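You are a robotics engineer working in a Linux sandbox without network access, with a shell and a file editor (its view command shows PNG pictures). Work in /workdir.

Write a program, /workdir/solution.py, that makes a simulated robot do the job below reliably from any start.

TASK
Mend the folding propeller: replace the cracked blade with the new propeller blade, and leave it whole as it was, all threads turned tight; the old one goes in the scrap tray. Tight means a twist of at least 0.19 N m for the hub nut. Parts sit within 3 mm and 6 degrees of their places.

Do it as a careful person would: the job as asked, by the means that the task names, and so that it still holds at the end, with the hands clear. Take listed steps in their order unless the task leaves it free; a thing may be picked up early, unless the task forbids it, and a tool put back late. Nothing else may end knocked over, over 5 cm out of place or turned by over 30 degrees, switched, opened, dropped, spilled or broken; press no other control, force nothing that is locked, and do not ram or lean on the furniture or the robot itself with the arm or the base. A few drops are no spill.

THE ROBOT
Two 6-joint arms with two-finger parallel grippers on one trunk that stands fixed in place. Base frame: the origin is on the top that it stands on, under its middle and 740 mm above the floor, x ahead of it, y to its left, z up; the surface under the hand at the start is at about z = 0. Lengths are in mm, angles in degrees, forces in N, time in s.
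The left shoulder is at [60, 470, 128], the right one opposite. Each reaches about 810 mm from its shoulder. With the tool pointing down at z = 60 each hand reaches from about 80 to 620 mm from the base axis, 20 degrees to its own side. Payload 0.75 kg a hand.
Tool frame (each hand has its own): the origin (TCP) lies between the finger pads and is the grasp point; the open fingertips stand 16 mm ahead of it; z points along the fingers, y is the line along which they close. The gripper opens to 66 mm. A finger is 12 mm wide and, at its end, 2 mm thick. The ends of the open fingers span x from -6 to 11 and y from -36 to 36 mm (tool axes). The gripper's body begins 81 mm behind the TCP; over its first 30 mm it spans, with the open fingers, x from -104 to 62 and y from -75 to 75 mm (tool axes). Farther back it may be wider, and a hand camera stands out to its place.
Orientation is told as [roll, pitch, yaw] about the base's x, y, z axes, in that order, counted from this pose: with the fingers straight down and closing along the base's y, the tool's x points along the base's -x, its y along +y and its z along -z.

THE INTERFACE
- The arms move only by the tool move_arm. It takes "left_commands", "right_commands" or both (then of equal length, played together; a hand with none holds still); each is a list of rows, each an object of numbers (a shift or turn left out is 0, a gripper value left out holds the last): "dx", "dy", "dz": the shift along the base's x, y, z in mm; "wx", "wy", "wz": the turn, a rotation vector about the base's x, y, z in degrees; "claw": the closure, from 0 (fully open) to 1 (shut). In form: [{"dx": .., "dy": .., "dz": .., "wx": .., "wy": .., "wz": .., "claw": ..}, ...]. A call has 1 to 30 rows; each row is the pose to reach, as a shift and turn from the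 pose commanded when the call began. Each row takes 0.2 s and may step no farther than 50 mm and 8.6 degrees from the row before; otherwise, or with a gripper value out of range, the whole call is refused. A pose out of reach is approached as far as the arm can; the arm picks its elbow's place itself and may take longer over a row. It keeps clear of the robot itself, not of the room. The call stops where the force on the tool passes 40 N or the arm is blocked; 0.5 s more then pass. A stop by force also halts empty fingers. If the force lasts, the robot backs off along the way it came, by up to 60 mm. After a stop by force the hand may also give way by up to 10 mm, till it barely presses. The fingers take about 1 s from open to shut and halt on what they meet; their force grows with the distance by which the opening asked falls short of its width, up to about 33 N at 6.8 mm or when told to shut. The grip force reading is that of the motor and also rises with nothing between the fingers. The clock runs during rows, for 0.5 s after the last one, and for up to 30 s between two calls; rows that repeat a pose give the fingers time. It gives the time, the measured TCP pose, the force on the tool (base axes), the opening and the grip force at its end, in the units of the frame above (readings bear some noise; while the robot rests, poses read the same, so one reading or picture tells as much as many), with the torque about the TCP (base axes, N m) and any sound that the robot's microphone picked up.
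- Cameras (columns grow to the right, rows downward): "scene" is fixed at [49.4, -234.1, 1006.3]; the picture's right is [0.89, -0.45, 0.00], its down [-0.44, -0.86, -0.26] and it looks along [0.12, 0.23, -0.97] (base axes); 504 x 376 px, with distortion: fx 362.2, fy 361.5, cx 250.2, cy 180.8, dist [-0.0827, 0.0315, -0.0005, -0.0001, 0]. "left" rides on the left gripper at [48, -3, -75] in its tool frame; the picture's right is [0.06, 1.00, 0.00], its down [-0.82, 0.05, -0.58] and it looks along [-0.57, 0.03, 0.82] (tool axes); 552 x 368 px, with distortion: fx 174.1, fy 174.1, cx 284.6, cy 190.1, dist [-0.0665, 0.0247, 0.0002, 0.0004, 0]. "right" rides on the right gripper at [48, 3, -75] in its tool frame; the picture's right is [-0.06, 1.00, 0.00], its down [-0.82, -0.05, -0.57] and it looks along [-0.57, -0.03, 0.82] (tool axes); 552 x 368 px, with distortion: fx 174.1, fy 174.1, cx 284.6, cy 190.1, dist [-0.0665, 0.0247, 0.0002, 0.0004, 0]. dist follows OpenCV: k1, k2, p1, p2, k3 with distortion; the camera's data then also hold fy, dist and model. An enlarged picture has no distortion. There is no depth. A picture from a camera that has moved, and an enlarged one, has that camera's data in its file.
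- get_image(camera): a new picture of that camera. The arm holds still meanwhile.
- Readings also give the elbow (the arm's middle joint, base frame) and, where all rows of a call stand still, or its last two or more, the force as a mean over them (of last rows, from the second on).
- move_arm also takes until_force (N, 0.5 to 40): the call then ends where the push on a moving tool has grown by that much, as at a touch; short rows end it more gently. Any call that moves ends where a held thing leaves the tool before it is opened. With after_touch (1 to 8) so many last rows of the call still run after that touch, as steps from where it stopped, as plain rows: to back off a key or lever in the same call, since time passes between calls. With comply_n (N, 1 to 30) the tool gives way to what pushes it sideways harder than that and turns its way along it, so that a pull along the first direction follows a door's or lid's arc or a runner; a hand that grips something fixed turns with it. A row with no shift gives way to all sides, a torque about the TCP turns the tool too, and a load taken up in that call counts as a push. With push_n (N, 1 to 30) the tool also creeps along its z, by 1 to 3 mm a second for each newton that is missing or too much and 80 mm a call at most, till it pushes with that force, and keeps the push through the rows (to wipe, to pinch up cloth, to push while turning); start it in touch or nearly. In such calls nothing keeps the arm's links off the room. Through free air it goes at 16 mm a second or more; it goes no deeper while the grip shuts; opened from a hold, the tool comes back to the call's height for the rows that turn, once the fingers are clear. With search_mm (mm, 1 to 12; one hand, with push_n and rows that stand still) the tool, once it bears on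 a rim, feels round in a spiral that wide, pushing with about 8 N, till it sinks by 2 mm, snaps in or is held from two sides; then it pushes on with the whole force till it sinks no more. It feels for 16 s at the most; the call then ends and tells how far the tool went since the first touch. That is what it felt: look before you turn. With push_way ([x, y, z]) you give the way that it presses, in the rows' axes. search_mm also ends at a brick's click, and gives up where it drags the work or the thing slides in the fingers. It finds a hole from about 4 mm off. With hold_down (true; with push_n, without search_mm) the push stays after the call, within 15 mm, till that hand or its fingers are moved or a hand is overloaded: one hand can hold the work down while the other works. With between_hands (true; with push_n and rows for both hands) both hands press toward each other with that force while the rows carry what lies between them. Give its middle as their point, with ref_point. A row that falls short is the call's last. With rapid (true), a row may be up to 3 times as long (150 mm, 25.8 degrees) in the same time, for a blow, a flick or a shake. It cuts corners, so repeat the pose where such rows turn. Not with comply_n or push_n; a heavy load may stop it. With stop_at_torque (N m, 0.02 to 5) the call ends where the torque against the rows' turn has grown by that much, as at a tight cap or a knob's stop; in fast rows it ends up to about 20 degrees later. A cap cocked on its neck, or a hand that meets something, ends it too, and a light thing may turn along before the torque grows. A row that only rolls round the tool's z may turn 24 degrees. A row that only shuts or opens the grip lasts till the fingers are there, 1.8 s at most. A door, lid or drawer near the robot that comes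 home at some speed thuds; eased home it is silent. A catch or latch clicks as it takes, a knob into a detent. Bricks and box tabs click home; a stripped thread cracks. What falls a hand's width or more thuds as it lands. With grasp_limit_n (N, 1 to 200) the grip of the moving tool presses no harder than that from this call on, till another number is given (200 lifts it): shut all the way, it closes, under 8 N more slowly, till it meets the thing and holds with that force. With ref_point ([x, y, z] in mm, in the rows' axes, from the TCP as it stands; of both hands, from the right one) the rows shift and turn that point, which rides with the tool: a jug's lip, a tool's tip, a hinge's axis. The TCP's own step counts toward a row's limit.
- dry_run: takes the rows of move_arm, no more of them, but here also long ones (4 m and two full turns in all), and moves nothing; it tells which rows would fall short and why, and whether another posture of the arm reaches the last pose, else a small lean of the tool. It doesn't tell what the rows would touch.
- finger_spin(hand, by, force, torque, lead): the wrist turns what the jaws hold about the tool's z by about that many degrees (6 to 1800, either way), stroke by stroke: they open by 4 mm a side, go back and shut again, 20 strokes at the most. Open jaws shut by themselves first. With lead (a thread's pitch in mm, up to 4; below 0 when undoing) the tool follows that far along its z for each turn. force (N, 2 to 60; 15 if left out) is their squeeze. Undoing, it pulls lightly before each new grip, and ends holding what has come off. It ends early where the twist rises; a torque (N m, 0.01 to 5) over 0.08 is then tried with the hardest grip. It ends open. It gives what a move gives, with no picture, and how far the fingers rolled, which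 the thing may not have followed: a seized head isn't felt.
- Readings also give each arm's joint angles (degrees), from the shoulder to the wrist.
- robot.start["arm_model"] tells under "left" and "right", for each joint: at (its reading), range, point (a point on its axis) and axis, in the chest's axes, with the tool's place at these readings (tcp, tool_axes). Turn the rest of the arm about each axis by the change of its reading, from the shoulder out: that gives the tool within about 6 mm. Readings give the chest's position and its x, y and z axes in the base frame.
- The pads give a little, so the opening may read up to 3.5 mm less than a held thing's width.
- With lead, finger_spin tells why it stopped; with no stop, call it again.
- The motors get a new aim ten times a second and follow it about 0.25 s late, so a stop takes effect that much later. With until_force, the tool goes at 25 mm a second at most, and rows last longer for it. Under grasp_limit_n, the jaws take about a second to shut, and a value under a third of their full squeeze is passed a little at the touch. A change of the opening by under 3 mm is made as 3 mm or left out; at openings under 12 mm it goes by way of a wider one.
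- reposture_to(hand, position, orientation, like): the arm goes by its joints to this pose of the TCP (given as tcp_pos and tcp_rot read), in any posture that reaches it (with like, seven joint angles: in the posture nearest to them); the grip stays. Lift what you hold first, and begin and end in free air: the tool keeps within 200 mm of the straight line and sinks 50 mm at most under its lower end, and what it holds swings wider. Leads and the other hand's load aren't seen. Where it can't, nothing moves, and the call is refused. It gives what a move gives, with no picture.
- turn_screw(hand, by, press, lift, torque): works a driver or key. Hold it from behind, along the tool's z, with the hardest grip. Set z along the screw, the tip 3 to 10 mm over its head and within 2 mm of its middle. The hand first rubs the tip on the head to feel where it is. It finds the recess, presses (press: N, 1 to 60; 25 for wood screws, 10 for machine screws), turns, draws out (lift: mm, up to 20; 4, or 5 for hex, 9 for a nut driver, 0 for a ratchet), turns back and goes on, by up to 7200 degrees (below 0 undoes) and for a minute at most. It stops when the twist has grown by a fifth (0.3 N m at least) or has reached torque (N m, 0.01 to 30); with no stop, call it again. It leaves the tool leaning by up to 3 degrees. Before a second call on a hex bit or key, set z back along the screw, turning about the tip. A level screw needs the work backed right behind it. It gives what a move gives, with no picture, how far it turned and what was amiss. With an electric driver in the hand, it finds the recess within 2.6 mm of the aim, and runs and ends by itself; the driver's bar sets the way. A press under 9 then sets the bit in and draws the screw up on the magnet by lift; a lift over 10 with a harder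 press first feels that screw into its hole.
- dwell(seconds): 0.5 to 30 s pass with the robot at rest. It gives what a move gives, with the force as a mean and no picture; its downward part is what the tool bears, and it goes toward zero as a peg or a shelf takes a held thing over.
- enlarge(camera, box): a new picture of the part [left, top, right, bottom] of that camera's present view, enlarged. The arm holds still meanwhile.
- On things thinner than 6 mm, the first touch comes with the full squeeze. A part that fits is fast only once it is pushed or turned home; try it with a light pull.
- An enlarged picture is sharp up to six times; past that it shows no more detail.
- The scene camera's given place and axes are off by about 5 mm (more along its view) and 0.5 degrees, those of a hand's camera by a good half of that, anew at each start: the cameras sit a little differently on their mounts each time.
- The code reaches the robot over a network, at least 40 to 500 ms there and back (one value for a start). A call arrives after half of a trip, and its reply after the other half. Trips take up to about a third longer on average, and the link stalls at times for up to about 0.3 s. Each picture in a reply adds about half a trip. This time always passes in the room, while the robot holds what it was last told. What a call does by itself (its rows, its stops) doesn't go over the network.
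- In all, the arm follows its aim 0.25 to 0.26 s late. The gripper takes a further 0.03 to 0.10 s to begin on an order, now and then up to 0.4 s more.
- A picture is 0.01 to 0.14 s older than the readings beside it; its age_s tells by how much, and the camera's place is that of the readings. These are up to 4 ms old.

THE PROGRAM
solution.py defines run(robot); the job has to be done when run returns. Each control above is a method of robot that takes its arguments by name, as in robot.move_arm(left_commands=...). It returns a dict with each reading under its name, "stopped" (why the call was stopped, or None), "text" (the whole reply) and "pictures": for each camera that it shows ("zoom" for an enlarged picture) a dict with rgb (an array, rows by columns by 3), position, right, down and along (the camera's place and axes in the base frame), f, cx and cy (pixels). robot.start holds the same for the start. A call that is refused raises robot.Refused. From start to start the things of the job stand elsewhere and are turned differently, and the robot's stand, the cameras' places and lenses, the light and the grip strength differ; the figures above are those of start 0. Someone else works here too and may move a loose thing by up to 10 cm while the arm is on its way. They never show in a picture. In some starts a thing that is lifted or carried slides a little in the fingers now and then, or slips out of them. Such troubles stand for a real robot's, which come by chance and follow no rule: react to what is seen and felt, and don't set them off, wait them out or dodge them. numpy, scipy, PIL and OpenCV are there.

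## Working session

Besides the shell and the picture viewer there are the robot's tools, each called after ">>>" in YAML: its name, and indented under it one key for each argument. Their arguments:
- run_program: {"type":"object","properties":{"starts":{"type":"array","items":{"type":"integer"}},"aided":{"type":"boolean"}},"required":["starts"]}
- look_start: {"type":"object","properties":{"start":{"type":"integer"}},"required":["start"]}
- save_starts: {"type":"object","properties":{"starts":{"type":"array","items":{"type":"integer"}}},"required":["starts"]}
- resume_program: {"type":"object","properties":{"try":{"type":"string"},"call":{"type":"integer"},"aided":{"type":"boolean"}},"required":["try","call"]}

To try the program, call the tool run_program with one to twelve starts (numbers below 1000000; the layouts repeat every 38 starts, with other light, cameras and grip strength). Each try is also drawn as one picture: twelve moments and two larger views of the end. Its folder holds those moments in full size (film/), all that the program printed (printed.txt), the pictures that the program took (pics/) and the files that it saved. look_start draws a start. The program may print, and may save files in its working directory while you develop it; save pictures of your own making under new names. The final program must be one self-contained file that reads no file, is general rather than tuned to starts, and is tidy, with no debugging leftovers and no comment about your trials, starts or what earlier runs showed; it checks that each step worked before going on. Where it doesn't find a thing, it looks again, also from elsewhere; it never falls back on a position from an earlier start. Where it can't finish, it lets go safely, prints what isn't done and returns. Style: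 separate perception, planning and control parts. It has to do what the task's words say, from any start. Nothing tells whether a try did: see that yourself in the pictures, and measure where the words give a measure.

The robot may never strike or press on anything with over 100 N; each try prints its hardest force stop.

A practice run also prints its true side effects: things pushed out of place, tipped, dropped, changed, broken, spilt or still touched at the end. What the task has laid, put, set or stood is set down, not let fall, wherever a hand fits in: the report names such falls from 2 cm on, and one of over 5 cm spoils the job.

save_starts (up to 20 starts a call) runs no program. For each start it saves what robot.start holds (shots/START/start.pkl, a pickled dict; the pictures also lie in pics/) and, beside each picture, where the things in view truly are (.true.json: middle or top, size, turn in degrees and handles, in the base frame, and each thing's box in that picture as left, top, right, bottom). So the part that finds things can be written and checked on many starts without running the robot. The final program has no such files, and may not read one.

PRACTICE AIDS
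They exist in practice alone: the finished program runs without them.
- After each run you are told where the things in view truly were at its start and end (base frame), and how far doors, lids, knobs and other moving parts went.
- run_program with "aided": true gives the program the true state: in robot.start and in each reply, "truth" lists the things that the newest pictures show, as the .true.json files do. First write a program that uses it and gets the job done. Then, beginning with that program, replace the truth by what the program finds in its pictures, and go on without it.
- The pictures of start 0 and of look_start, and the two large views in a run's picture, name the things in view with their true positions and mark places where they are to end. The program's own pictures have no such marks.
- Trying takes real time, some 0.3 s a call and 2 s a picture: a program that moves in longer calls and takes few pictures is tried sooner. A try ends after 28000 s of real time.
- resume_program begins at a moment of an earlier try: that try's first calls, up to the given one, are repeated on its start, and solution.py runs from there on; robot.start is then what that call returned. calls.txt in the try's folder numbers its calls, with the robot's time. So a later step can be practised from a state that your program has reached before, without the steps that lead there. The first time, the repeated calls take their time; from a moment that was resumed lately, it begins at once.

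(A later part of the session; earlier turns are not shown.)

```bash
cd /workdir; cat dev/p6_skills.py
```

```text
# ============================================================================
# Control: what a hand can do
# ============================================================================

HUB_OUTLINE = lathe([(33, 38), (14, 85)])
FINGERTIPS = np.array([(-1.2, 0, 16), (9.0, 0, 16)])
STROKE = 143.0
DOUBLE_STROKE_LEAD = 2 * STROKE / 360 * THREAD_PITCH
# Twists as the wrist reads them, in N m; its own friction adds about 0.05.
SNUG_TWIST, ENOUGH_TWIST, FULL_TWIST = 0.16, 0.29, 0.34


class Hand(Arm):
    """An arm with its camera at the bench. 'load' is the part that it holds, 'held' that part's pose in the tool."""

    def __init__(self, link, side, bench):
        super().__init__(link, side)
        self.bench, self.load, self.held = bench, None, None
        self.home_yaw = -90.0 * self.sign
        self.rest_pose = tool_pose((330, 470 * self.sign, 270))

    # --- Seeing ---

    def see(self, *close):
        """A wide view, and an enlarged one of each set of points."""
        wide = self.look()
        views = [wide] + [self.link.look_closer(self.side, wide, points) for points in close]
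        for view in views:
            self.hide_fingers(view)
        return views

    def past_load(self, view):
        for body in self.load.bodies if self.load else []:
            view = view.without(carry(self.load_pose, body))
        return view

    def take_bearing(self, views, guess=None):
        """Corrects the hand's pose, and the views' cameras, by the stand's landmarks."""
        stand, shape = self.bench.stand, self.bench.landmarks()
        clear = [self.past_load(view) for view in views]
        near, far = ([3, 3, 3, 1, 1, 1], 5), ([15, 15, 15, 4, 4, 4], 14)
        for spread, reach in (near, far) if guess is None else (far,):
            found = fit(clear, shape, stand if guess is None else guess, spread, reach)
            log('bearing', gap(stand @ inverse(found.pose) @ self.pose, self.pose), found.support, found.count, found.doubt); keep('bearing', clear[-1], (shape, found.pose))  #DBG
            if found.count > 70 and found.support > 0.3:
                correction = stand @ inverse(found.pose)
                self.set_true_pose(correction @ self.pose)
                for view in views:
                    view.camera = correction @ view.camera
                return
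        raise Trouble(f"the {self.side} hand does not see the stand")

    @property
    def load_pose(self):
        return self.pose @ self.held

    def has_grip(self):
        return -4.0 < self.opening - self.load.width < 3.0

    def check_grip(self):
        if not self.has_grip():
            raise Trouble(f"the {self.load.name} is not in the fingers")

    def measure_load(self, views):
        """Measures how the part lies in the fingers. A turn in them counts only where it is plainly seen."""
        self.check_grip()
        views = [view.within(self.pose) for view in views]
        found = self.load.fit(views, self.held, [3, 1, 3, 1, 4 if self.load.period else 1.5, 1], 5)
        if found.doubt[4] > max(0.45, abs(gap(found.pose, self.held)[4]) / 5):
            log('   unsure', gap(found.pose, self.held), found.support, found.doubt[4])  #DBG
            found = self.load.fit(views, self.held, [3, 1, 3, 0.3, 0.3, 0.3], 5)
        log('load', self.load.name, six(found.pose), gap(found.pose, self.held), found.support, found.count, found.doubt); keep('load', views[-1], (self.load.shape, found.pose)); truth(self.load.name)  #DBG
        if found.support < 0.2:
            raise Trouble(f"the {self.load.name} is not seen in the fingers")
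        self.held = found.pose

    def load_outline(self):
        return carry(self.load_pose, self.load.bodies[0])

    def study_hub(self):
        """Takes a close bearing at the hub, and measures the load if there is one."""
        outline = carry(self.bench.stand, HUB_OUTLINE)
        views = self.see(np.vstack([outline, self.load_outline()]) if self.load else outline)
        if self.load:
            self.measure_load(views)
        self.take_bearing(views)
        return views

    def measure_seat(self, part, views, *heights):
        """A part's pose on the stand, if it is on its pin or shaft near one of these heights; else None."""
        seat = self.bench.stand @ part.seat
        fits = [part.fit(views, at_height(seat, height), [0.3, 0.3, 4, 0.7, 0.7, 2], 5) for height in heights]
        found = max(fits, key=lambda found: found.count)
        log('seat', part.name, heights, gap(found.pose, at_height(seat, 0)), found.support, found.count); keep('seat', views[-1], (part.shape, found.pose))  #DBG
        return found.pose if found.support > 0.2 and norm(gap(found.pose, seat)[:2]) < 2.5 else None

    def spot(self, part):
        """Finds a part below the hand, near where it was. Tells whether it has kept its place."""
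        part.lost = True
        found = self.bench.find(self.see()[0], part, part.pose[:3, 3], 170 if part.is_blade else 130, part.fallen)
        if found is None:
            raise Trouble(f"the {part.name} is not where it was")
        was, part.pose, part.lost = part.pose, facing(part, found, yaw_of(part.pose)), False
        return norm(gap(part.pose, was)[:2]) < 20 and norm(gap(part.pose, was)[3:]) < 15

    def look_over(self, part):
        self.open_to(FULL_OPENING)
        middle = carry(part.pose, part.points.mean(0))
        self.travel(within_reach(self, tool_pose((*middle[:2], CARRY_HEIGHT + 20), self.home_yaw)))
        self.spot(part)

    def look_on_stand(self, part):
        """Tells whether a part is on its pin or shaft, and notes how high."""
        self.open_to(FULL_OPENING)
        self.travel(within_reach(self, self.over_stand(0, part.seat[1, 3], CARRY_HEIGHT + 10)))
        self.take_bearing(self.see())
        views = self.study_hub()
        place = self.measure_seat(part, views, *np.arange(part.seat[2, 3], part.mouth, 6.0))
        if place is None or place[2, 3] > part.mouth:
            return False
        if part.period:
            miss = gap(part.fit(views, place, [4, 4, 8, 8, 8, 4], 10).pose, self.bench.stand @ part.seat)
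            log('on stand', miss)  #DBG
            if norm(miss[:2]) > 2.5 or norm(miss[3:]) > 4:
                return False
        self.bench.mount(part, max(place[2, 3], part.seat[2, 3]))
        return True

    # --- Going about ---

    def travel(self, goal, height=CARRY_HEIGHT):
        """Rises clear of the things on the table, goes over the goal by the clearest way, and sinks to it."""
        start = self.pose
        if norm(gap(goal, start)[:2]) < 15 and norm(gap(goal, start)[3:]) < 20:
            return self.move(goal, pace=12)
        ends = [within_reach(self, at_height(p, max(p[2, 3], height))) for p in (start, goal)]
        route = plan_route(self, self.bench.room, *ends, self.load_points())[1] if self.bench.room else ends[1:]
        self.move(ends[0], *route, goal)

    def load_points(self):
        return carry(self.held, self.load.points[::6]) if self.load else np.zeros((0, 3))

    def retire(self):
        if norm(gap(self.rest_pose, self.pose)[:3]) > 40:
            self.travel(self.rest_pose)

    def over_stand(self, x, y, z):
        return self.bench.stand @ tool_pose((x, y, z), self.home_yaw)

    def come_free(self):
        """After a trouble: keeps a load that is free and firmly held, else opens; then rises straight up."""
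        self.anchor()
        part = self.load
        if part and (part.mounted or not self.has_grip()):
            self.load, part.lost, part.fallen = None, True, True
            part.pose = self.pose @ self.held
        if not self.load and self.opening < FULL_OPENING - 4:
            self.open_to(max(self.opening, part.width if part else 0) + 14)
        if self.pose[2, 3] < CARRY_HEIGHT - 5:
            self.move(within_reach(self, at_height(self.pose, CARRY_HEIGHT)), pace=4, free=False)

    # --- Taking and leaving ---

    def grasp(self, part, grip):
        """Comes down on a part from close above and shuts the fingers on it."""
        goal = part.pose @ grip
        self.move(shifted(goal, 12 * Z), pace=10)
        self.settle(shifted(goal, 12 * Z), 1.5, angle=1.0, tries=2)
        self.move(goal, pace=4)
        self.settle(goal, 1.0, angle=1.0, tries=4)
        self.close_on(part)

    def close_on(self, part):
        self.send([self.slack_aim()])
        self.load, self.held = part, inverse(self.pose) @ part.pose
        self.shut()
        self.held = inverse(self.pose) @ part.pose
        self.held[1, 3] = 0.0
        st(self, 'shut on ' + part.name)  #DBG
        self.check_grip()

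    def release(self):
        """Opens the fingers round the load, and notes where it was left."""
        part = self.load
        part.pose, self.load = self.load_pose, None
        self.send([self.slack_aim()])
        self.open_to(part.width + 16)
        self.move(shifted(self.pose, 35 * Z), pace=8)

    def take_from_stand(self, part, grip):
        self.open_to(part.width + 18)
        above = shifted(part.pose @ grip, 32 * Z)
        self.travel(at_height(above, max(above[2, 3], CARRY_HEIGHT)))
        self.take_bearing(self.see())
        self.move(above, pace=12)
        self.study_hub()
        self.grasp(part, grip)
        self.lift_off()

    def lift_off(self):
        """Draws the load straight up, off its pin or shaft."""
        part = self.load
        self.move(shifted(self.pose, (part.tip + 9 - self.load_pose[2, 3]) * Z), pace=3, free=False)
        st(self, 'lifted')  #DBG
        part.mounted = False
        self.study_hub()
        if self.load_pose[2, 3] < part.tip - 2:
            raise Trouble(f"the {part.name} did not come off")

    def take_from_table(self, part, grip):
        """Takes a loose part, unless it turns out to lie elsewhere; then it only notes the new place."""
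        self.open_to(FULL_OPENING)
        self.travel(shifted(part.pose @ grip, 65 * Z))
        if not self.spot(part):
            return
        part.lost = True
        self.open_to(part.width + 20)
        self.move(shifted(part.pose @ grip, 30 * Z), pace=10)
        views = self.see(carry(part.pose, 1.6 * part.bodies[0]))
        found = part.fit(views, part.pose, [5, 5, 4, 5, 5, 4] if tilt_of(part.pose) > 4 else [4, 4, 3, 1.5, 1.5, 3], 7)
        log('close', part.name, six(found.pose), gap(found.pose, part.pose), found.support, found.count, found.doubt); keep('close', views[-1], (part.shape, found.pose))  #DBG
        if found.support < 0.4:
            raise Trouble(f"the {part.name} is not where it was")
        part.pose = facing(part, found.pose, yaw_of(part.pose))
        self.grasp(part, grip)
        part.lost = part.fallen = False
        self.move(shifted(self.pose, 20 * Z), pace=5, free=False)
        self.measure_load(self.see(self.load_outline()))

    def drag(self, part, tool, shift):
        """Draws a flat part over the table with the tips of the shut fingers."""
        part.lost = True
        self.shut()
        self.travel(shifted(tool, 15 * Z))
        self.settle(shifted(tool, 15 * Z), 1.5, angle=1.5, tries=2)
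        self.move(shifted(tool, -5 * Z), pace=3, free=False)
        st(self, 'drag from'); truth(part.name.split()[-1])  #DBG
        self.move(shifted(tool, shift - 5 * Z), pace=4, free=False)
        st(self, 'drag to'); truth(part.name.split()[-1])  #DBG
        self.move(shifted(tool, shift + 30 * Z), pace=6, free=False)
        part.pose = shifted(part.pose, shift)

    def holds_askew(self):
        return not self.load.period and tilt_of(self.held) < 150

    def can_bring(self, places):
        return any(effort(self, place @ inverse(self.held)) < MOST_EFFORT for place in places)

    def put_down(self, place):
        """Lowers the load till it, or else the fingertips, rest on what is under this pose."""
        self.travel(shifted(place, 25 * Z) @ inverse(self.held))
        self.measure_load(self.see(self.load_outline()))
        goal = place @ inverse(self.held)
        floor, tips = carry(place, self.load.points)[:, 2].min(), carry(goal, FINGERTIPS)[:, 2].min()
        goal = shifted(goal, max(floor - tips, 0) * Z)
        self.move(shifted(goal, 6 * Z), pace=8)
        self.move(shifted(goal, -2.5 * Z), pace=2.5, free=False)
        st(self, 'down')  #DBG
        self.check_grip()
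        self.release()

    def spot_tray(self):
        """Carries the blade to beside the tray, where it does not hide it. Tells where the tray is, or None."""
        start, tray = at_height(self.pose, CARRY_HEIGHT), self.bench.tray
        goals = [at_height(place @ pose((-55, side, 0)) @ inverse(self.held), CARRY_HEIGHT)
                 for place in tray_places(tray) if self.can_bring([place]) for side in (-70, 70)]
        if not goals:
            raise Trouble("the scrap tray is out of reach")
        self.travel(min(goals, key=lambda goal: plan_route(self, self.bench.room, start, goal, self.load_points())[0]))
        return find_tray(self.past_load(self.see()[0]), tray[:3, 3], 130)

    # --- Fitting ---

    def holding_at(self, height, offset=(0, 0)):
        """The tool's pose that has the load over its seat, with its underside at this height."""
        seat = shifted(at_height(self.load.seat, height), (*offset, 0))
        return self.bench.stand @ seat @ inverse(self.held)

    def load_miss(self, height, offset=(0, 0)):
        return gap(self.holding_at(height, offset) @ self.held, self.load_pose)

    def line_up(self, height, offset):
        for _ in range(4):
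            self.settle(self.holding_at(height, offset), 0.4, self.held[:3, 3], 0.8)
            self.study_hub()
            miss = self.load_miss(height, offset)
            log('line up', miss)  #DBG
            if norm(miss[:2]) < (0.9 if self.load.is_blade else 0.6) and abs(miss[2]) < 2 and norm(miss[3:]) < 2:
                return

    def slide_on(self):
        """Brings the load over its pin or shaft, and some millimetres down it."""
        part = self.load
        self.travel(self.holding_at(SHAFT_TOP + 14))
        self.study_hub()
        for height in np.arange(part.mouth + 6, SHAFT_TOP + 8, 14.0)[:2][::-1]:
            self.move(self.holding_at(height), pace=6)
            self.study_hub()
        for offset in [(0, 0), (0, 0), (0, 1), (0, -1), (1, 0), (-1, 0)]:
            self.move(self.holding_at(part.mouth + 3, offset), pace=2)
            self.line_up(part.mouth + 3, offset)
            self.move(self.holding_at(part.mouth - 5.5, offset), pace=1.2, free=False)
            self.study_hub()
            miss = self.load_miss(part.mouth)
            st(self, 'slid'); log('   miss', miss)  #DBG
            if miss[2] > 2.2 and norm(miss[:2]) < 3:
                return
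            self.move(self.holding_at(part.mouth + 4), pace=2, free=False)
        raise Trouble(f"the {part.name} does not go on")

    def press_home(self, height, most):
        """Pushes the load down to this height, aiming up to 'most' mm beyond it."""
        for beyond in np.arange(2, most + 1, 3):
            self.move(self.holding_at(height - beyond), pace=2, free=False)
            st(self, 'pressed'); log('   miss', self.load_miss(height))  #DBG
            self.check_grip()
            if self.load_pose[2, 3] < height + 1.2 and (most < 10 or self.link.readings.get("heard")):
                return
        if self.load_pose[2, 3] > height + 2.5:
            raise Trouble(f"the {self.load.name} does not go down to its seat")

    def check_seat(self, part, height, slack):
        """Makes sure that a part that was let go sits at this height, within the slack, and points the right way."""
        part.lost = True
        place = self.measure_seat(part, self.study_hub(), height)
        if place is None or abs(place[2, 3] - height) > slack or abs(gap(place, self.bench.stand @ part.seat)[5]) > 4:
            raise Trouble(f"the {part.name} is not on its seat")
        self.bench.mount(part, height)
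        part.lost = False

    # --- Turning the nut ---

    def nut_grip(self, rise=0.0):
        return self.over_stand(0, 0, self.nut_height + self.bench.nut.grip[2] + rise)

    @property
    def nut_height(self):
        return self.bench.nut.pose[2, 3]

    def rolled(self, aim, angle):
        """An aim with the wrist rolled this far, in the way in which it has room."""
        return aim @ flat_pose((0, 0, 0), -self.sign * angle)

    def straddle_nut(self):
        """Puts the open fingers round the nut, on its axis."""
        self.open_to(self.bench.nut.width + 18)
        self.travel(self.nut_grip(30))
        self.study_hub()
        self.move(self.nut_grip(1), pace=5)
        self.follow_nut(0.0)

    def follow_nut(self, rise):
        """Measures the nut's height, which has changed by about this much, and brings the fingers level with it."""
        nut = self.bench.nut
        place = self.measure_seat(nut, self.study_hub(), np.clip(self.nut_height + rise, NUT_SEAT, THREAD_START))
        if place is None:
            raise Trouble("the hub nut is not seen on the shaft")
        self.bench.mount(nut, place[2, 3])
        self.settle(self.nut_grip(), 2.0, angle=1.2, tries=3)

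    def spin_nut(self, way):
        """Two quick strokes on the nut; way is +1 to undo it, -1 to run it down. Tells how far it rose."""
        start, opened = self.nut_height, self.bench.nut.width + 10
        aim = self.slack_aim(self.nut_grip(way * DOUBLE_STROKE_LEAD / 2))
        self.send([aim])
        out = [self.rolled(aim, STROKE * k / 6) for k in range(7)]
        shut_out = way == self.sign
        aims = out + out[::-1] if shut_out else out[1:] + out[::-1] + out[:1]
        openings = [0.0] * 7 + [opened] * 7 if shut_out else [opened] * 6 + [0.0] * 7 + [opened]
        self.send(aims * 2, openings * 2)
        st(self, 'strokes')  #DBG
        self.follow_nut(way * DOUBLE_STROKE_LEAD)
        return self.nut_height - start

    def twist_nut(self):
        """One slow clockwise stroke, which ends once the nut is tight. Tells the hardest twist that it held."""
        opened, aim = self.bench.nut.width + 10, self.slack_aim(self.nut_grip())
        start, end = (STROKE, 0.0) if self.sign > 0 else (0.0, STROKE)
        self.send([aim] + [self.rolled(aim, start * k / 6) for k in range(1, 7)], [opened] * 7)
        self.shut()
        angle, twists = start, [0.0, 0.0]
        while angle != end and min(twists[-2:]) < FULL_TWIST:
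            step = 14.0 if max(twists[-2:]) < SNUG_TWIST else 4.0 if twists[-1] < FULL_TWIST else 1.0
            angle += np.clip(end - angle, -step, step)
            self.send([self.rolled(aim, angle)] * 2)
            twists.append(self.reading("torque")[2])
            if max(twists) > ENOUGH_TWIST and max(twists[-3:]) < max(twists) - 0.05:
                break
        log('twists', np.array(twists), 'w', self.opening)  #DBG
        self.open_to(opened)
        self.send([self.rolled(aim, angle * k / 6) for k in range(5, -1, -1)])
        self.follow_nut(-abs(angle - start) / 360 * THREAD_PITCH)
        return max(map(min, zip(twists, twists[1:])))

    def unscrew(self):
        self.straddle_nut()
        for _ in range(14):
            if self.spin_nut(1) < DOUBLE_STROKE_LEAD / 2 and self.nut_height > THREAD_START - 1.2:
                return
        raise Trouble("the hub nut does not come loose")

    def screw_tight(self):
        self.straddle_nut()
        for _ in range(14):
            if self.nut_height < NUT_SEAT + 1.1:
                break
            self.spin_nut(-1)
        else:
            raise Trouble("the hub nut does not run down")
        for _ in range(6):
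            if self.twist_nut() > ENOUGH_TWIST and self.nut_height < NUT_SEAT + 1.0:
                return
        raise Trouble("the hub nut does not come tight")
```

```bash
cd /workdir; cat dev/p2_shapes.py dev/p3_find.py; cat dev/dbg.py dev/drop.py
```

```text
# ============================================================================
# Perception: the shapes of the things. The stand's origin is on the table under
# the shaft, its y along the blades; a part's origin is under its middle (a
# blade's under its hole), with x along the part.
# ============================================================================

PIN_OFFSET, PIN_TOP, SHAFT_TOP = 26.0, 60.0, 86.0
BLADE_SEAT, BAR_SEAT, NUT_SEAT = 45.0, 53.0, 62.0
THREAD_START, THREAD_PITCH = 69.1, 1.25
REST_HEIGHT, TRAY_FLOOR, TRAY_RIM, BLADE_MIDDLE = 24.0, 4.0, 28.0, 77.0

BLADE_SECTIONS = [(12, 8.4, 8), (20, 8.7, 8), (28, 10.9, 6), (38, 14.2, 3), (50, 16.8, 1.4), (62, 18.2, 1.2),
                  (74, 18.9, 1), (86, 17.9, 1), (100, 16.8, 1), (115, 14.6, 1), (130, 12.6, 1), (142, 10.1, 0.8),
                  (152, 7.7, 0.6), (159, 4.8, 0.5), (163.5, 1.4, 0.5)]
WING_BODY = np.array([[(x, -half, 0), (x, half, 0), (x, half, top), (x, -half, top)]
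                      for x, half, top in BLADE_SECTIONS])
ROOT_BODY = lathe([(10.45, 0), (10.45, 8)])
BAR_BODY = slab(73.6, 24, (0, 9), 6.0)
NUT_BODY = lathe([(13, 0), (13, 14.5)])
SPINNER_BODY = lathe([(17.97, 0), (17.97, 25.5), (17.3, 29.4), (15.4, 33.4), (13.1, 37), (11, 40), (8, 42.5), (1, 46)])
TRAY_BODY = slab(230, 100, (0, TRAY_RIM), 6.0)
TRAY_WALLS = [wall * side for wall in (slab(230, 4, [TRAY_RIM]) + 48 * Y, slab(4, 100, [TRAY_RIM]) + 113 * X)
              for side in (1, (-1, -1, 1))]
STAND_BODY = slab(80, 390, (0, 55))
STAND_BLOCKS = [slab(80, 300, [7]), ring(31, BLADE_SEAT), ring(4, SHAFT_TOP)]
STAND_BLOCKS += [block * side for block in (slab(48, 20, [BLADE_SEAT]) + 131 * Y, ring(3, PIN_TOP) + PIN_OFFSET * Y)
                 for side in (1, (1, -1, 1))]
BLADE_FOOTPRINT = np.vstack([WING_BODY[:, 0], WING_BODY[::-1, 1], ring(10.45, 0, count=12)[2:11]])

ANYTHING = "table pale wood red dark blue orange"


def other_than(material):
    return ANYTHING.replace(material, "")


WING = [Loft(WING_BODY, "orange", other_than("orange"), 2.0)]
BLADE = WING + [Solid(ROOT_BODY, "orange", other_than("orange"), 0.6, keep=lambda p: p[:, 0] < 6)]
BAR = [Solid(BAR_BODY, "blue", other_than("blue"), 1.0)]
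KNURL = np.array([ring(12.15 if k % 2 else 13.05, 14.1, count=48)[k % 48] for k in range(48, -1, -1)])
NUT = [Contour(KNURL, "pale", other_than("pale"), 0.62),
       Solid(ring(4.25, 14.5), other_than("pale"), "pale", 0.7)]
NUT_FROM_SIDE = [Solid(NUT_BODY, "pale", other_than("pale"), 0.7)]
SPINNER = [Solid(SPINNER_BODY, "pale", other_than("pale"), 1.0)]
TRAY = [Solid(TRAY_BODY, "red", "table pale", 3.0)]

PLATE = [Solid(slab(79.7, 300, [6.6]), "pale", "table", 3.0)]
MOTOR = [Solid(lathe([(30.8, 28), (30.8, 36)]), "dark", "pale table", 1.5, keep=lambda p: abs(p[:, 0]) > 17)]
MOTOR += [Solid(carry(flat_pose((0, 0, 39), angle), slab(10, 6, [0]) + 21 * X), "orange", "dark", 1.2,
                keep=lambda p: abs(p[:, 0]) > 16) for angle in (15, 45, 135, 165, 195, 225, 315, 345)]

BLADE_SEATS = [flat_pose((0, side * PIN_OFFSET, BLADE_SEAT), side * 90) for side in (1, -1)]
STAND = PLATE + MOTOR + [WING[0].at(seat, 0.25) for seat in BLADE_SEATS]

# A finger's silhouette, in the tool's frame with the jaws shut.
FINGER_EDGE = np.array([(11.8, 13.65, -4), (9.0, 1.4, 16), (9.0, 0, 16), (-1.2, 0, 16), (-8.45, 2.0, -4)])


def finger_edges(opening):
    edge = FINGER_EDGE + opening / 2 * Y
    return edge[::-1], edge * (1, -1, 1)


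class Part:
    """A loose part: how it looks, how it is gripped, and where it was last known to be.

    bodies are convex and together cover it; it is found by its footprint at the height 'sight'. It looks the
    same after a turn by 'period' (0: any turn). It goes onto a pin or shaft that ends at the height 'tip'; its
    hole meets that end with its underside at the height 'mouth'. 'toppled' is how a round part lies on its side."""

    def __init__(self, name, material, shape, bodies, footprint, sight, period, width, grip,
                 tip=SHAFT_TOP, recess=0.0, toppled=None):
        self.name, self.material, self.shape, self.bodies = name, material, shape, bodies
        self.footprint, self.sight, self.period, self.toppled = footprint, sight, period, toppled
        self.width, self.grip, self.tip, self.mouth = width, np.array(grip, float), tip, tip - recess
        self.points, self.is_blade = np.vstack(bodies), shape is BLADE
        self.seat = self.pose = None
        self.mounted = self.lost = self.fallen = False

    def on_side(self, place):
        return not self.period and tilt_of(place) > 50

    def fit(self, views, guess, spread, reach):
        """Fits the part's shape to the views. A round part keeps the guess's turn about its axis."""
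        if self.period:
            return fit(views, self.shape, guess, spread, reach)
        if self.shape is not NUT:
            best = fit(views, self.shape, guess, spread, reach)
        elif unit(carry(inverse(guess), views[0].camera[:3, 3]))[2] < 0.5:
            best = fit(views, NUT_FROM_SIDE, guess, spread, reach)
        else:
            best = max((fit(views, NUT, guess @ flat_pose((0, 0, 0), twist), [*spread[:5], 4], reach)
                        for twist in (0, 5, 10)), key=lambda found: found.count)
        return best._replace(pose=best.pose @ flat_pose((0, 0, 0), -yaw_of(inverse(guess) @ best.pose)))


def blade(name):
    bodies = [ROOT_BODY, WING_BODY[:3].reshape(-1, 3), WING_BODY[2:].reshape(-1, 3)]
    return Part(name, "orange", BLADE, bodies, BLADE_FOOTPRINT, 3, 360, 18.0, (20.5, 0, 17.5), PIN_TOP)


def hub_parts():
    return (Part("clamp bar", "blue", BAR, [BAR_BODY], slab(74, 24, [0], 6), 8, 180, 24.0, (3, 0, 18)),
            Part("hub nut", "pale", NUT, [NUT_BODY], ring(12, 0), 14, 0, 25.5, (1, 0, 19.5),
                 toppled=pose(13 * Z, turn(90 * Y)) @ pose(-7.25 * Z)),
            Part("spinner", "pale", SPINNER, [SPINNER_BODY], ring(19, 0), 24, 0, 36.0, (2.5, 0, 26), recess=18,
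                 toppled=pose(18.4 * Z, turn(114 * Y)) @ pose(-23 * Z)))


# ============================================================================
# Perception: finding things
# ============================================================================

WORK_AREA = (230.0, 0.0), 480.0


def find_stand(view, middle, radius, yaws):
    """The stand's pose, found by the blades on it and borne out by its own edges; None if it is not seen."""
    footprints = [carry(seat, BLADE_FOOTPRINT) for seat in BLADE_SEATS]
    guesses = search(view, "orange", "pale table blue dark red", footprints, BLADE_SEAT, middle, radius, yaws)
    found = max((fit([view], STAND, on_table(guess), [15, 15, 3, 1, 1, 4], 14) for _, guess in guesses),
                key=lambda found: found.count)
    log('find stand', [round(g[0], 2) for g in guesses], six(found.pose), found.support, found.count)  #DBG
    return on_table(found.pose) if found.count > 240 else None


def sightings(view, part, middle, radius, allowed, fallen):
    """The fits of a part to a view, near a point. A part that has fallen may lie on anything, and anyhow."""
    levels, ground = [TRAY_FLOOR, REST_HEIGHT] if part.is_blade else [0.0], "table wood red"
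    if fallen:
        levels, ground = [TRAY_FLOOR, REST_HEIGHT, BLADE_SEAT] if part.period else [2.0], other_than(part.material)
    yaws, cell = np.arange(0, part.period or 1, 4.0), 2.5 if part.period else 1.5
    guesses = [(score, shifted(place, -part.sight * Z)) for z in levels for score, place in
               search(view, part.material, ground, [part.footprint], z + part.sight, middle, radius, yaws, cell, allowed)]
    guesses.sort(key=lambda guess: -guess[0])
    log('find', part.name, [round(g[0], 2) for g in guesses])  #DBG
    guesses = [guess for score, guess in guesses[:4] if score > max(0.3, 0.75 * guesses[0][0])]
    if part.is_blade:
        guesses += [guess @ flat_pose((2 * BLADE_MIDDLE, 0, 0), 180) for guess in guesses]
    fits = [part.fit([view], guess, [8, 8, 4, 1, 1, 5], 8) for guess in guesses]
    if fallen:
        fits += [part.fit([view], guess, [10, 10, 15 if part.period else 3, 10, 15, 6], 12) for guess in guesses]
    if fallen and not part.period:
        fits += [part.fit([view], flat_pose(guess[:3, 3], yaw) @ part.toppled, [8, 8, 2, 2, 2, 20], 8)
                 for guess in guesses for yaw in range(0, 360, 45)]
    for f in fits: f.support > 0.35 and log('   fit', six(f.pose), tilt_of(f.pose), f.support, f.count)  #DBG
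    return [found for found in fits if found.support > 0.4]


def find_tray(view, middle, radius):
    """The scrap tray's pose, with x along it; None unless a side and an end of it are seen."""
    cell, half, yaws = 4.0, 33, np.arange(0, 180, 3.0)
    maps, points = top_view(view, TRAY_RIM - 4, middle, radius + half * cell, cell)
    evidence = (maps["red"] - maps["table"]).astype(np.float32)
    scores = np.array([cv2.matchTemplate(evidence, inside.astype(np.float32), cv2.TM_CCORR) / inside.sum()
                       for inside in stencils([slab(230, 100, [0])], yaws, half, cell)])
    k, row, column = np.unravel_index(scores.argmax(), scores.shape)
    guess = on_table(flat_pose(points[row + half, column + half], yaws[k]))
    found = fit([view], TRAY, guess, [10, 10, 2, 1, 1, 4], 14)
    log('tray', scores.max(), six(guess), six(found.pose), found.support, found.count, found.doubt); keep('tray', view, (TRAY, found.pose))  #DBG
    if scores.max() < 0.15 or found.support < 0.4 or found.doubt[:2].max() > 4:
        return None
    return on_table(found.pose)


def blemish(view, place):
    """The share of a blade's outer half that is not plain orange; None if too little of it is in view."""
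    spots = np.array([(x, y, 1) for x in np.arange(70, 150, 0.5)
                      for y in np.linspace(-0.7, 0.7, 25) * np.interp(x, *np.array(BLADE_SECTIONS).T[:2])])
    pixels = view.pixels(carry(place, spots))
    rgb = view.lookup(view.image, pixels)
    kinds = colours(rgb)
    seen = view.shows(pixels) & (kinds["dark"] < 0.5)
    if seen.mean() < 0.6:
        return None
    red = chroma(rgb[seen])[0]
    return float(np.mean(red < 0.72 * np.median(red)))


class Room:
    """A map of the table: where it is bare, and where something tall may stand."""

    CELL = 5.0

    def __init__(self, views, stand, columns):
        layers, points = zip(*[top_view(view, 0, *WORK_AREA, self.CELL) for view in views])
        self.corner, self.columns = points[0][0, 0, :2], columns

        def seen(kinds):
            found = np.max([maps[kind] for maps in layers for kind in kinds.split()], 0) > 0.4
            return cv2.morphologyEx(found.astype(np.uint8), cv2.MORPH_CLOSE, disc(1))

        on_stand = np.all(np.abs(carry(inverse(stand), points[0])[..., :2]) < STAND_BODY.max(0)[:2], -1)
        low = cv2.morphologyEx(seen("table red wood orange") | on_stand, cv2.MORPH_OPEN, disc(3))
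        self.bare, self.depth = (cv2.distanceTransform(layer, cv2.DIST_L2, 5) * self.CELL
                                 for layer in (seen("table") & ~on_stand, 1 - low))

    def cells(self, points):
        return np.round((points[..., :2] - self.corner) / self.CELL).astype(int)

    def lookup(self, layer, points):
        cells = np.clip(self.cells(points), 0, len(layer) - 1)
        return layer[cells[..., 0], cells[..., 1]]

    def space(self, points):
        """How far the table is bare round each point."""
        return self.lookup(self.bare, points)

    def is_low(self, points):
        return self.lookup(self.depth, points) < 10

    def relief(self, bodies):
        """A map of how high these convex bodies reach."""
        layer = np.zeros_like(self.bare)
        for body in sorted(bodies, key=lambda body: body[:, 2].max()):
            cv2.fillConvexPoly(layer, cv2.convexHull(self.cells(body)[:, ::-1].astype(np.int32)), body[:, 2].max())
        return layer

    def clash(self, relief, points):
        """How deep the points reach into the things of a relief."""
        tops = self.lookup(relief, points)
        return float(np.max(np.where(tops > 0, np.maximum(tops - points[..., 2], 0), 0)))

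    def intrusion(self, points):
        """How deep the points reach into the robot's own columns, or over things that may be tall."""
        depth = self.lookup(self.depth, points) - 0.25 * points[..., 2]
        for middle, radius in self.columns:
            depth = np.maximum(depth, 2 * (radius - np.linalg.norm(points[..., :2] - middle[:2], axis=-1)))
        return float(max(depth.max(), 0.0))


class Bench:
    """What is known of the table and of the things on it."""

    def __init__(self):
        self.stand = self.tray = self.room = None
        self.good, self.cracked, self.new = map(blade, ("good blade", "cracked blade", "new blade"))
        self.bar, self.nut, self.spinner = hub_parts()
        self.parts = self.good, self.cracked, self.new, self.bar, self.nut, self.spinner

    def mount(self, part, height=None):
        """Notes that a part is on its pin or shaft: seated, or else at this height."""
        part.pose = self.stand @ (part.seat if height is None else at_height(part.seat, height))
        part.mounted = True

    def landmarks(self):
        """The stand's shape, with the parts that are on it."""
        return PLATE + MOTOR + [part.shape[0].at(inverse(self.stand) @ part.pose, 0.25) for part in self.parts
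                                if part.mounted and part.period]

    def others(self, part):
        return [other for other in self.parts if other is not part and other.pose is not None]

    def space(self, points, part):
        """How far it is from each point to the nearest thing on the table, this part aside."""
        space = self.room.space(points)
        for other in self.others(part):
            spans = points[:, None, :2] - carry(other.pose, other.footprint)[:, :2]
            space = np.minimum(space, np.linalg.norm(spans, axis=-1).min(1))
        return space

    def relief(self, part):
        """A map of how high the job's things reach, this part aside."""
        things = [(self.stand, STAND_BLOCKS)] + [(other.pose, other.bodies) for other in self.others(part)]
        if self.tray is not None:
            things.append((self.tray, TRAY_WALLS))
        return self.room.relief([carry(place, body) for place, bodies in things for body in bodies])

    def find(self, view, part, middle, radius, fallen=False):
        """A part's pose in a view, leaving out the things that it could be mixed up with."""
        for other in self.others(part):
            if other.material == part.material:
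                view = view.without(carry(other.pose, other.points), 4)
        if not fallen:
            view = view.without(carry(self.stand, STAND_BODY), 0)
        elif part.material == "pale":
            view = view.without(carry(self.stand, STAND_BLOCKS[0]), 2)
        fits = sightings(view, part, middle, radius, None if part.is_blade else self.room.is_low, fallen)
        if not fits:
            keep('find', view); truth(part.name.split()[-1])  #DBG
            return None
        relief = self.relief(part)

        def rating(found):
            points = carry(found.pose, part.points)
            underside = carry(found.pose, part.footprint)[:, 2].mean() if part.period else points[:, 2].min()
            afloat = fallen and underside > self.room.lookup(relief, points).max() + 6
            return found.support ** 2 * found.count * (0.4 if afloat else 1.0)

        keep('find', view, (part.shape, max(fits, key=rating).pose)); truth(part.name.split()[-1])  #DBG
        return max(fits, key=rating).pose


def in_tray(tray, place):
    """Whether a blade at this pose lies within the tray's walls."""
    inside = np.abs(carry(inverse(tray) @ place, BLADE_FOOTPRINT)).max(0)
    return bool(np.all(inside < TRAY_BODY.max(0)))
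import pickle, os, glob, json, time, traceback
np.set_printoptions(precision=2, suppress=True, linewidth=170)
_LOG=open('log.txt','w'); _N=[0]; _REC=[]; _L=[None]; _T=[0.0]
REPLAY=None
KEEP=True
def log(*a):
    _LOG.write(f"#{_N[0]} "+' '.join(f'{x:.2f}' if isinstance(x,(float,np.floating)) else str(x) for x in a)+'\n'); _LOG.flush()
def six(p):
    R=p[:3,:3]
    if R[2,2]<0: R=R@FINGERS_DOWN
    return np.r_[p[:3,3],Rotation.from_matrix(R).as_euler('xyz',degrees=True)]
def _pack(r):
    r=dict(r); r['pictures']={k:{**v,'rgb':cv2.imencode('.png',np.asarray(v['rgb'],np.uint8))[1].tobytes()} for k,v in (r.get('pictures') or {}).items()}
    return r
def _unpack(r):
    r=dict(r); r['pictures']={k:{**v,'rgb':cv2.imdecode(np.frombuffer(v['rgb'],np.uint8),1)} for k,v in (r.get('pictures') or {}).items()}
    return r
class Rec:
    def __init__(self,robot):
        self.robot=robot; self.old=[]; self.Refused=robot.Refused
        self.start=robot.start
        if REPLAY:
            old=pickle.load(open(f'/workdir/runs/{REPLAY[0]}/rec.pkl','rb'))
            self.start=_unpack(old[0][2]); self.old=old[1:REPLAY[1]+1]
        _REC.append(('start',{},_pack(self.start))); _L[0]=self.start
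    def __getattr__(self,name):
        def f(**kw):
            if self.old:
                n,k,r=self.old.pop(0); assert n==name,(n,name,_N[0])
                r=_unpack(r)
            else:
                try: r=getattr(self.robot,name)(**kw)
                except self.Refused as e:
                    log('REFUSED',name,e); raise
            _N[0]+=1; _L[0]=r; _REC.append((name,kw,_pack(r))); _T[0]=r.get('time',_T[0])
            if r.get('stopped'): log('STOPPED',name,r['stopped'][:110])
            for l in r['text'].split('\n'):
                if l.startswith('heard'): log(l)
            return r
        return f
def st(a,tag=''):
    log(tag,a.side,six(a.pose),'F',a.reading('force'),'T',a.reading('torque'),'w',a.opening,'g',a.reading('grasp_force'),'t',_T[0])
def truth(*names):
    for t in _L[0].get('truth') or []:
        if 'centre' in t and any(n in t['name'] for n in names): log('   truth',t['name'],t['centre'],t['yaw'],t['tilt'])
def extra(r): log('   text:',' | '.join(l for l in r['text'].split('\n') if not l.startswith(('left','right','chest','time'))))
def keep(tag,view,*items):
    if not KEEP: return
    im=np.clip(view.image,0,255).astype(np.uint8)[:,:,::-1].copy()
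    im[view.hidden>0]=im[view.hidden>0]*0.7+np.array([40,0,0])
    v=copy.copy(view); v.image=np.clip(v.image,0,255).astype(np.uint8)
    if KEEP==2 or KEEP is True: pickle.dump((v.__dict__,[p for s,p in items]),open(f'v{_N[0]:03d}_{tag}.pkl','wb'))
    for shape,place in items:
        for c in shape:
            pts=c.outline(carry(inverse(place),view.camera[:3,3]))[0]
            if len(pts):
                for u in view.pixels(carry(place,pts))[::2]:
                    if abs(u).max()<2000: cv2.circle(im,tuple(np.round(u*8).astype(int)),5,(255,0,255),-1,cv2.LINE_AA,3)
    cv2.imwrite(f'v{_N[0]:03d}_{tag}.png',im)
def done(): pickle.dump(_REC,open('rec.pkl','wb'))

_run=run
def run(robot):
    try: _run(robot)
    except Exception:
        log(traceback.format_exc()); print(traceback.format_exc())
    finally: done()

# dev hook: lets a part go in mid air, to practise recovery.  (part, nth time held, 'lift'|'carry', fraction)
DROPS={
 20:[('spinner',1,'lift',1),('clamp bar',2,'carry',0.5)],
 21:[('spinner',1,'carry',0.5),('new blade',1,'carry',0.2)],
 22:[('hub nut',1,'lift',1),('spinner',2,'carry',0.5)],
 23:[('hub nut',1,'carry',0.5),('new blade',1,'carry',0.6)],
 24:[('clamp bar',1,'lift',1),('hub nut',2,'carry',0.5)],
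 25:[('clamp bar',1,'carry',0.5),('new blade',1,'carry',0.9)],
 26:[('cracked blade',1,'lift',1),('clamp bar',2,'carry',0.85)],
 27:[('cracked blade',1,'carry',0.5),('hub nut',2,'carry',0.85)],
 29:[('cracked blade',1,'carry',0.2),('spinner',2,'carry',0.85)],
 30:[('spinner',1,'carry',0.25),('hub nut',2,'carry',0.3)],
 31:[('hub nut',1,'carry',0.25),('clamp bar',2,'carry',0.3)],
 32:[('clamp bar',1,'carry',0.25),('spinner',2,'carry',0.3)],
}
_D=[]; _HELD={}; _MODE=[None]
def _which(robot):
    for k in DROPS:
        s=pickle.load(open(f'/workdir/shots/{k}/start.pkl','rb'))
        if norm(np.array(s['pictures']['scene']['position'])-robot.start['pictures']['scene']['position'])<1: return k
_close,_lift,_travel,_move=Hand.close_on,Hand.lift_off,Hand.travel,Arm.move
def close_on(s,part):
    _close(s,part); _HELD[part.name]=_HELD.get(part.name,0)+1
def _due(s,mode):
    for d in _D:
        if s.load and d[0]==s.load.name and _HELD.get(d[0])==d[1] and d[2]==mode: return d
def _drop(s,d):
    _D.remove(d); log('DROP',d,six(s.load_pose)); w=s.load.width
    s.open_to(w+7); s.shut(); s.anchor(); raise Trouble('the held thing left the tool')
def lift_off(s):
    _MODE[0]='lift'
    try: _lift(s)
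    finally: _MODE[0]=None
def travel(s,*a,**k):
    _MODE[0]='carry'
    try: _travel(s,*a,**k)
    finally: _MODE[0]=None
def move(s,*goals,**k):
    d=_due(s,_MODE[0])
    if not d: return _move(s,*goals,**k)
    L=line_through([s.pose,*goals],5,6); n=max(1,int(d[3]*(len(L)-1)))
    _move(s,*L[1:n+1][::-1][::4][::-1],**k); _drop(s,d)
Hand.close_on,Hand.lift_off,Hand.travel,Hand.move=close_on,lift_off,travel,move
_run2=run
def run(robot):
    k=_which(robot) if not REPLAY else int(REPLAY[0].split('start')[1]); _D.extend(DROPS.get(k,[])); log('drops',k,_D); _run2(robot)
```

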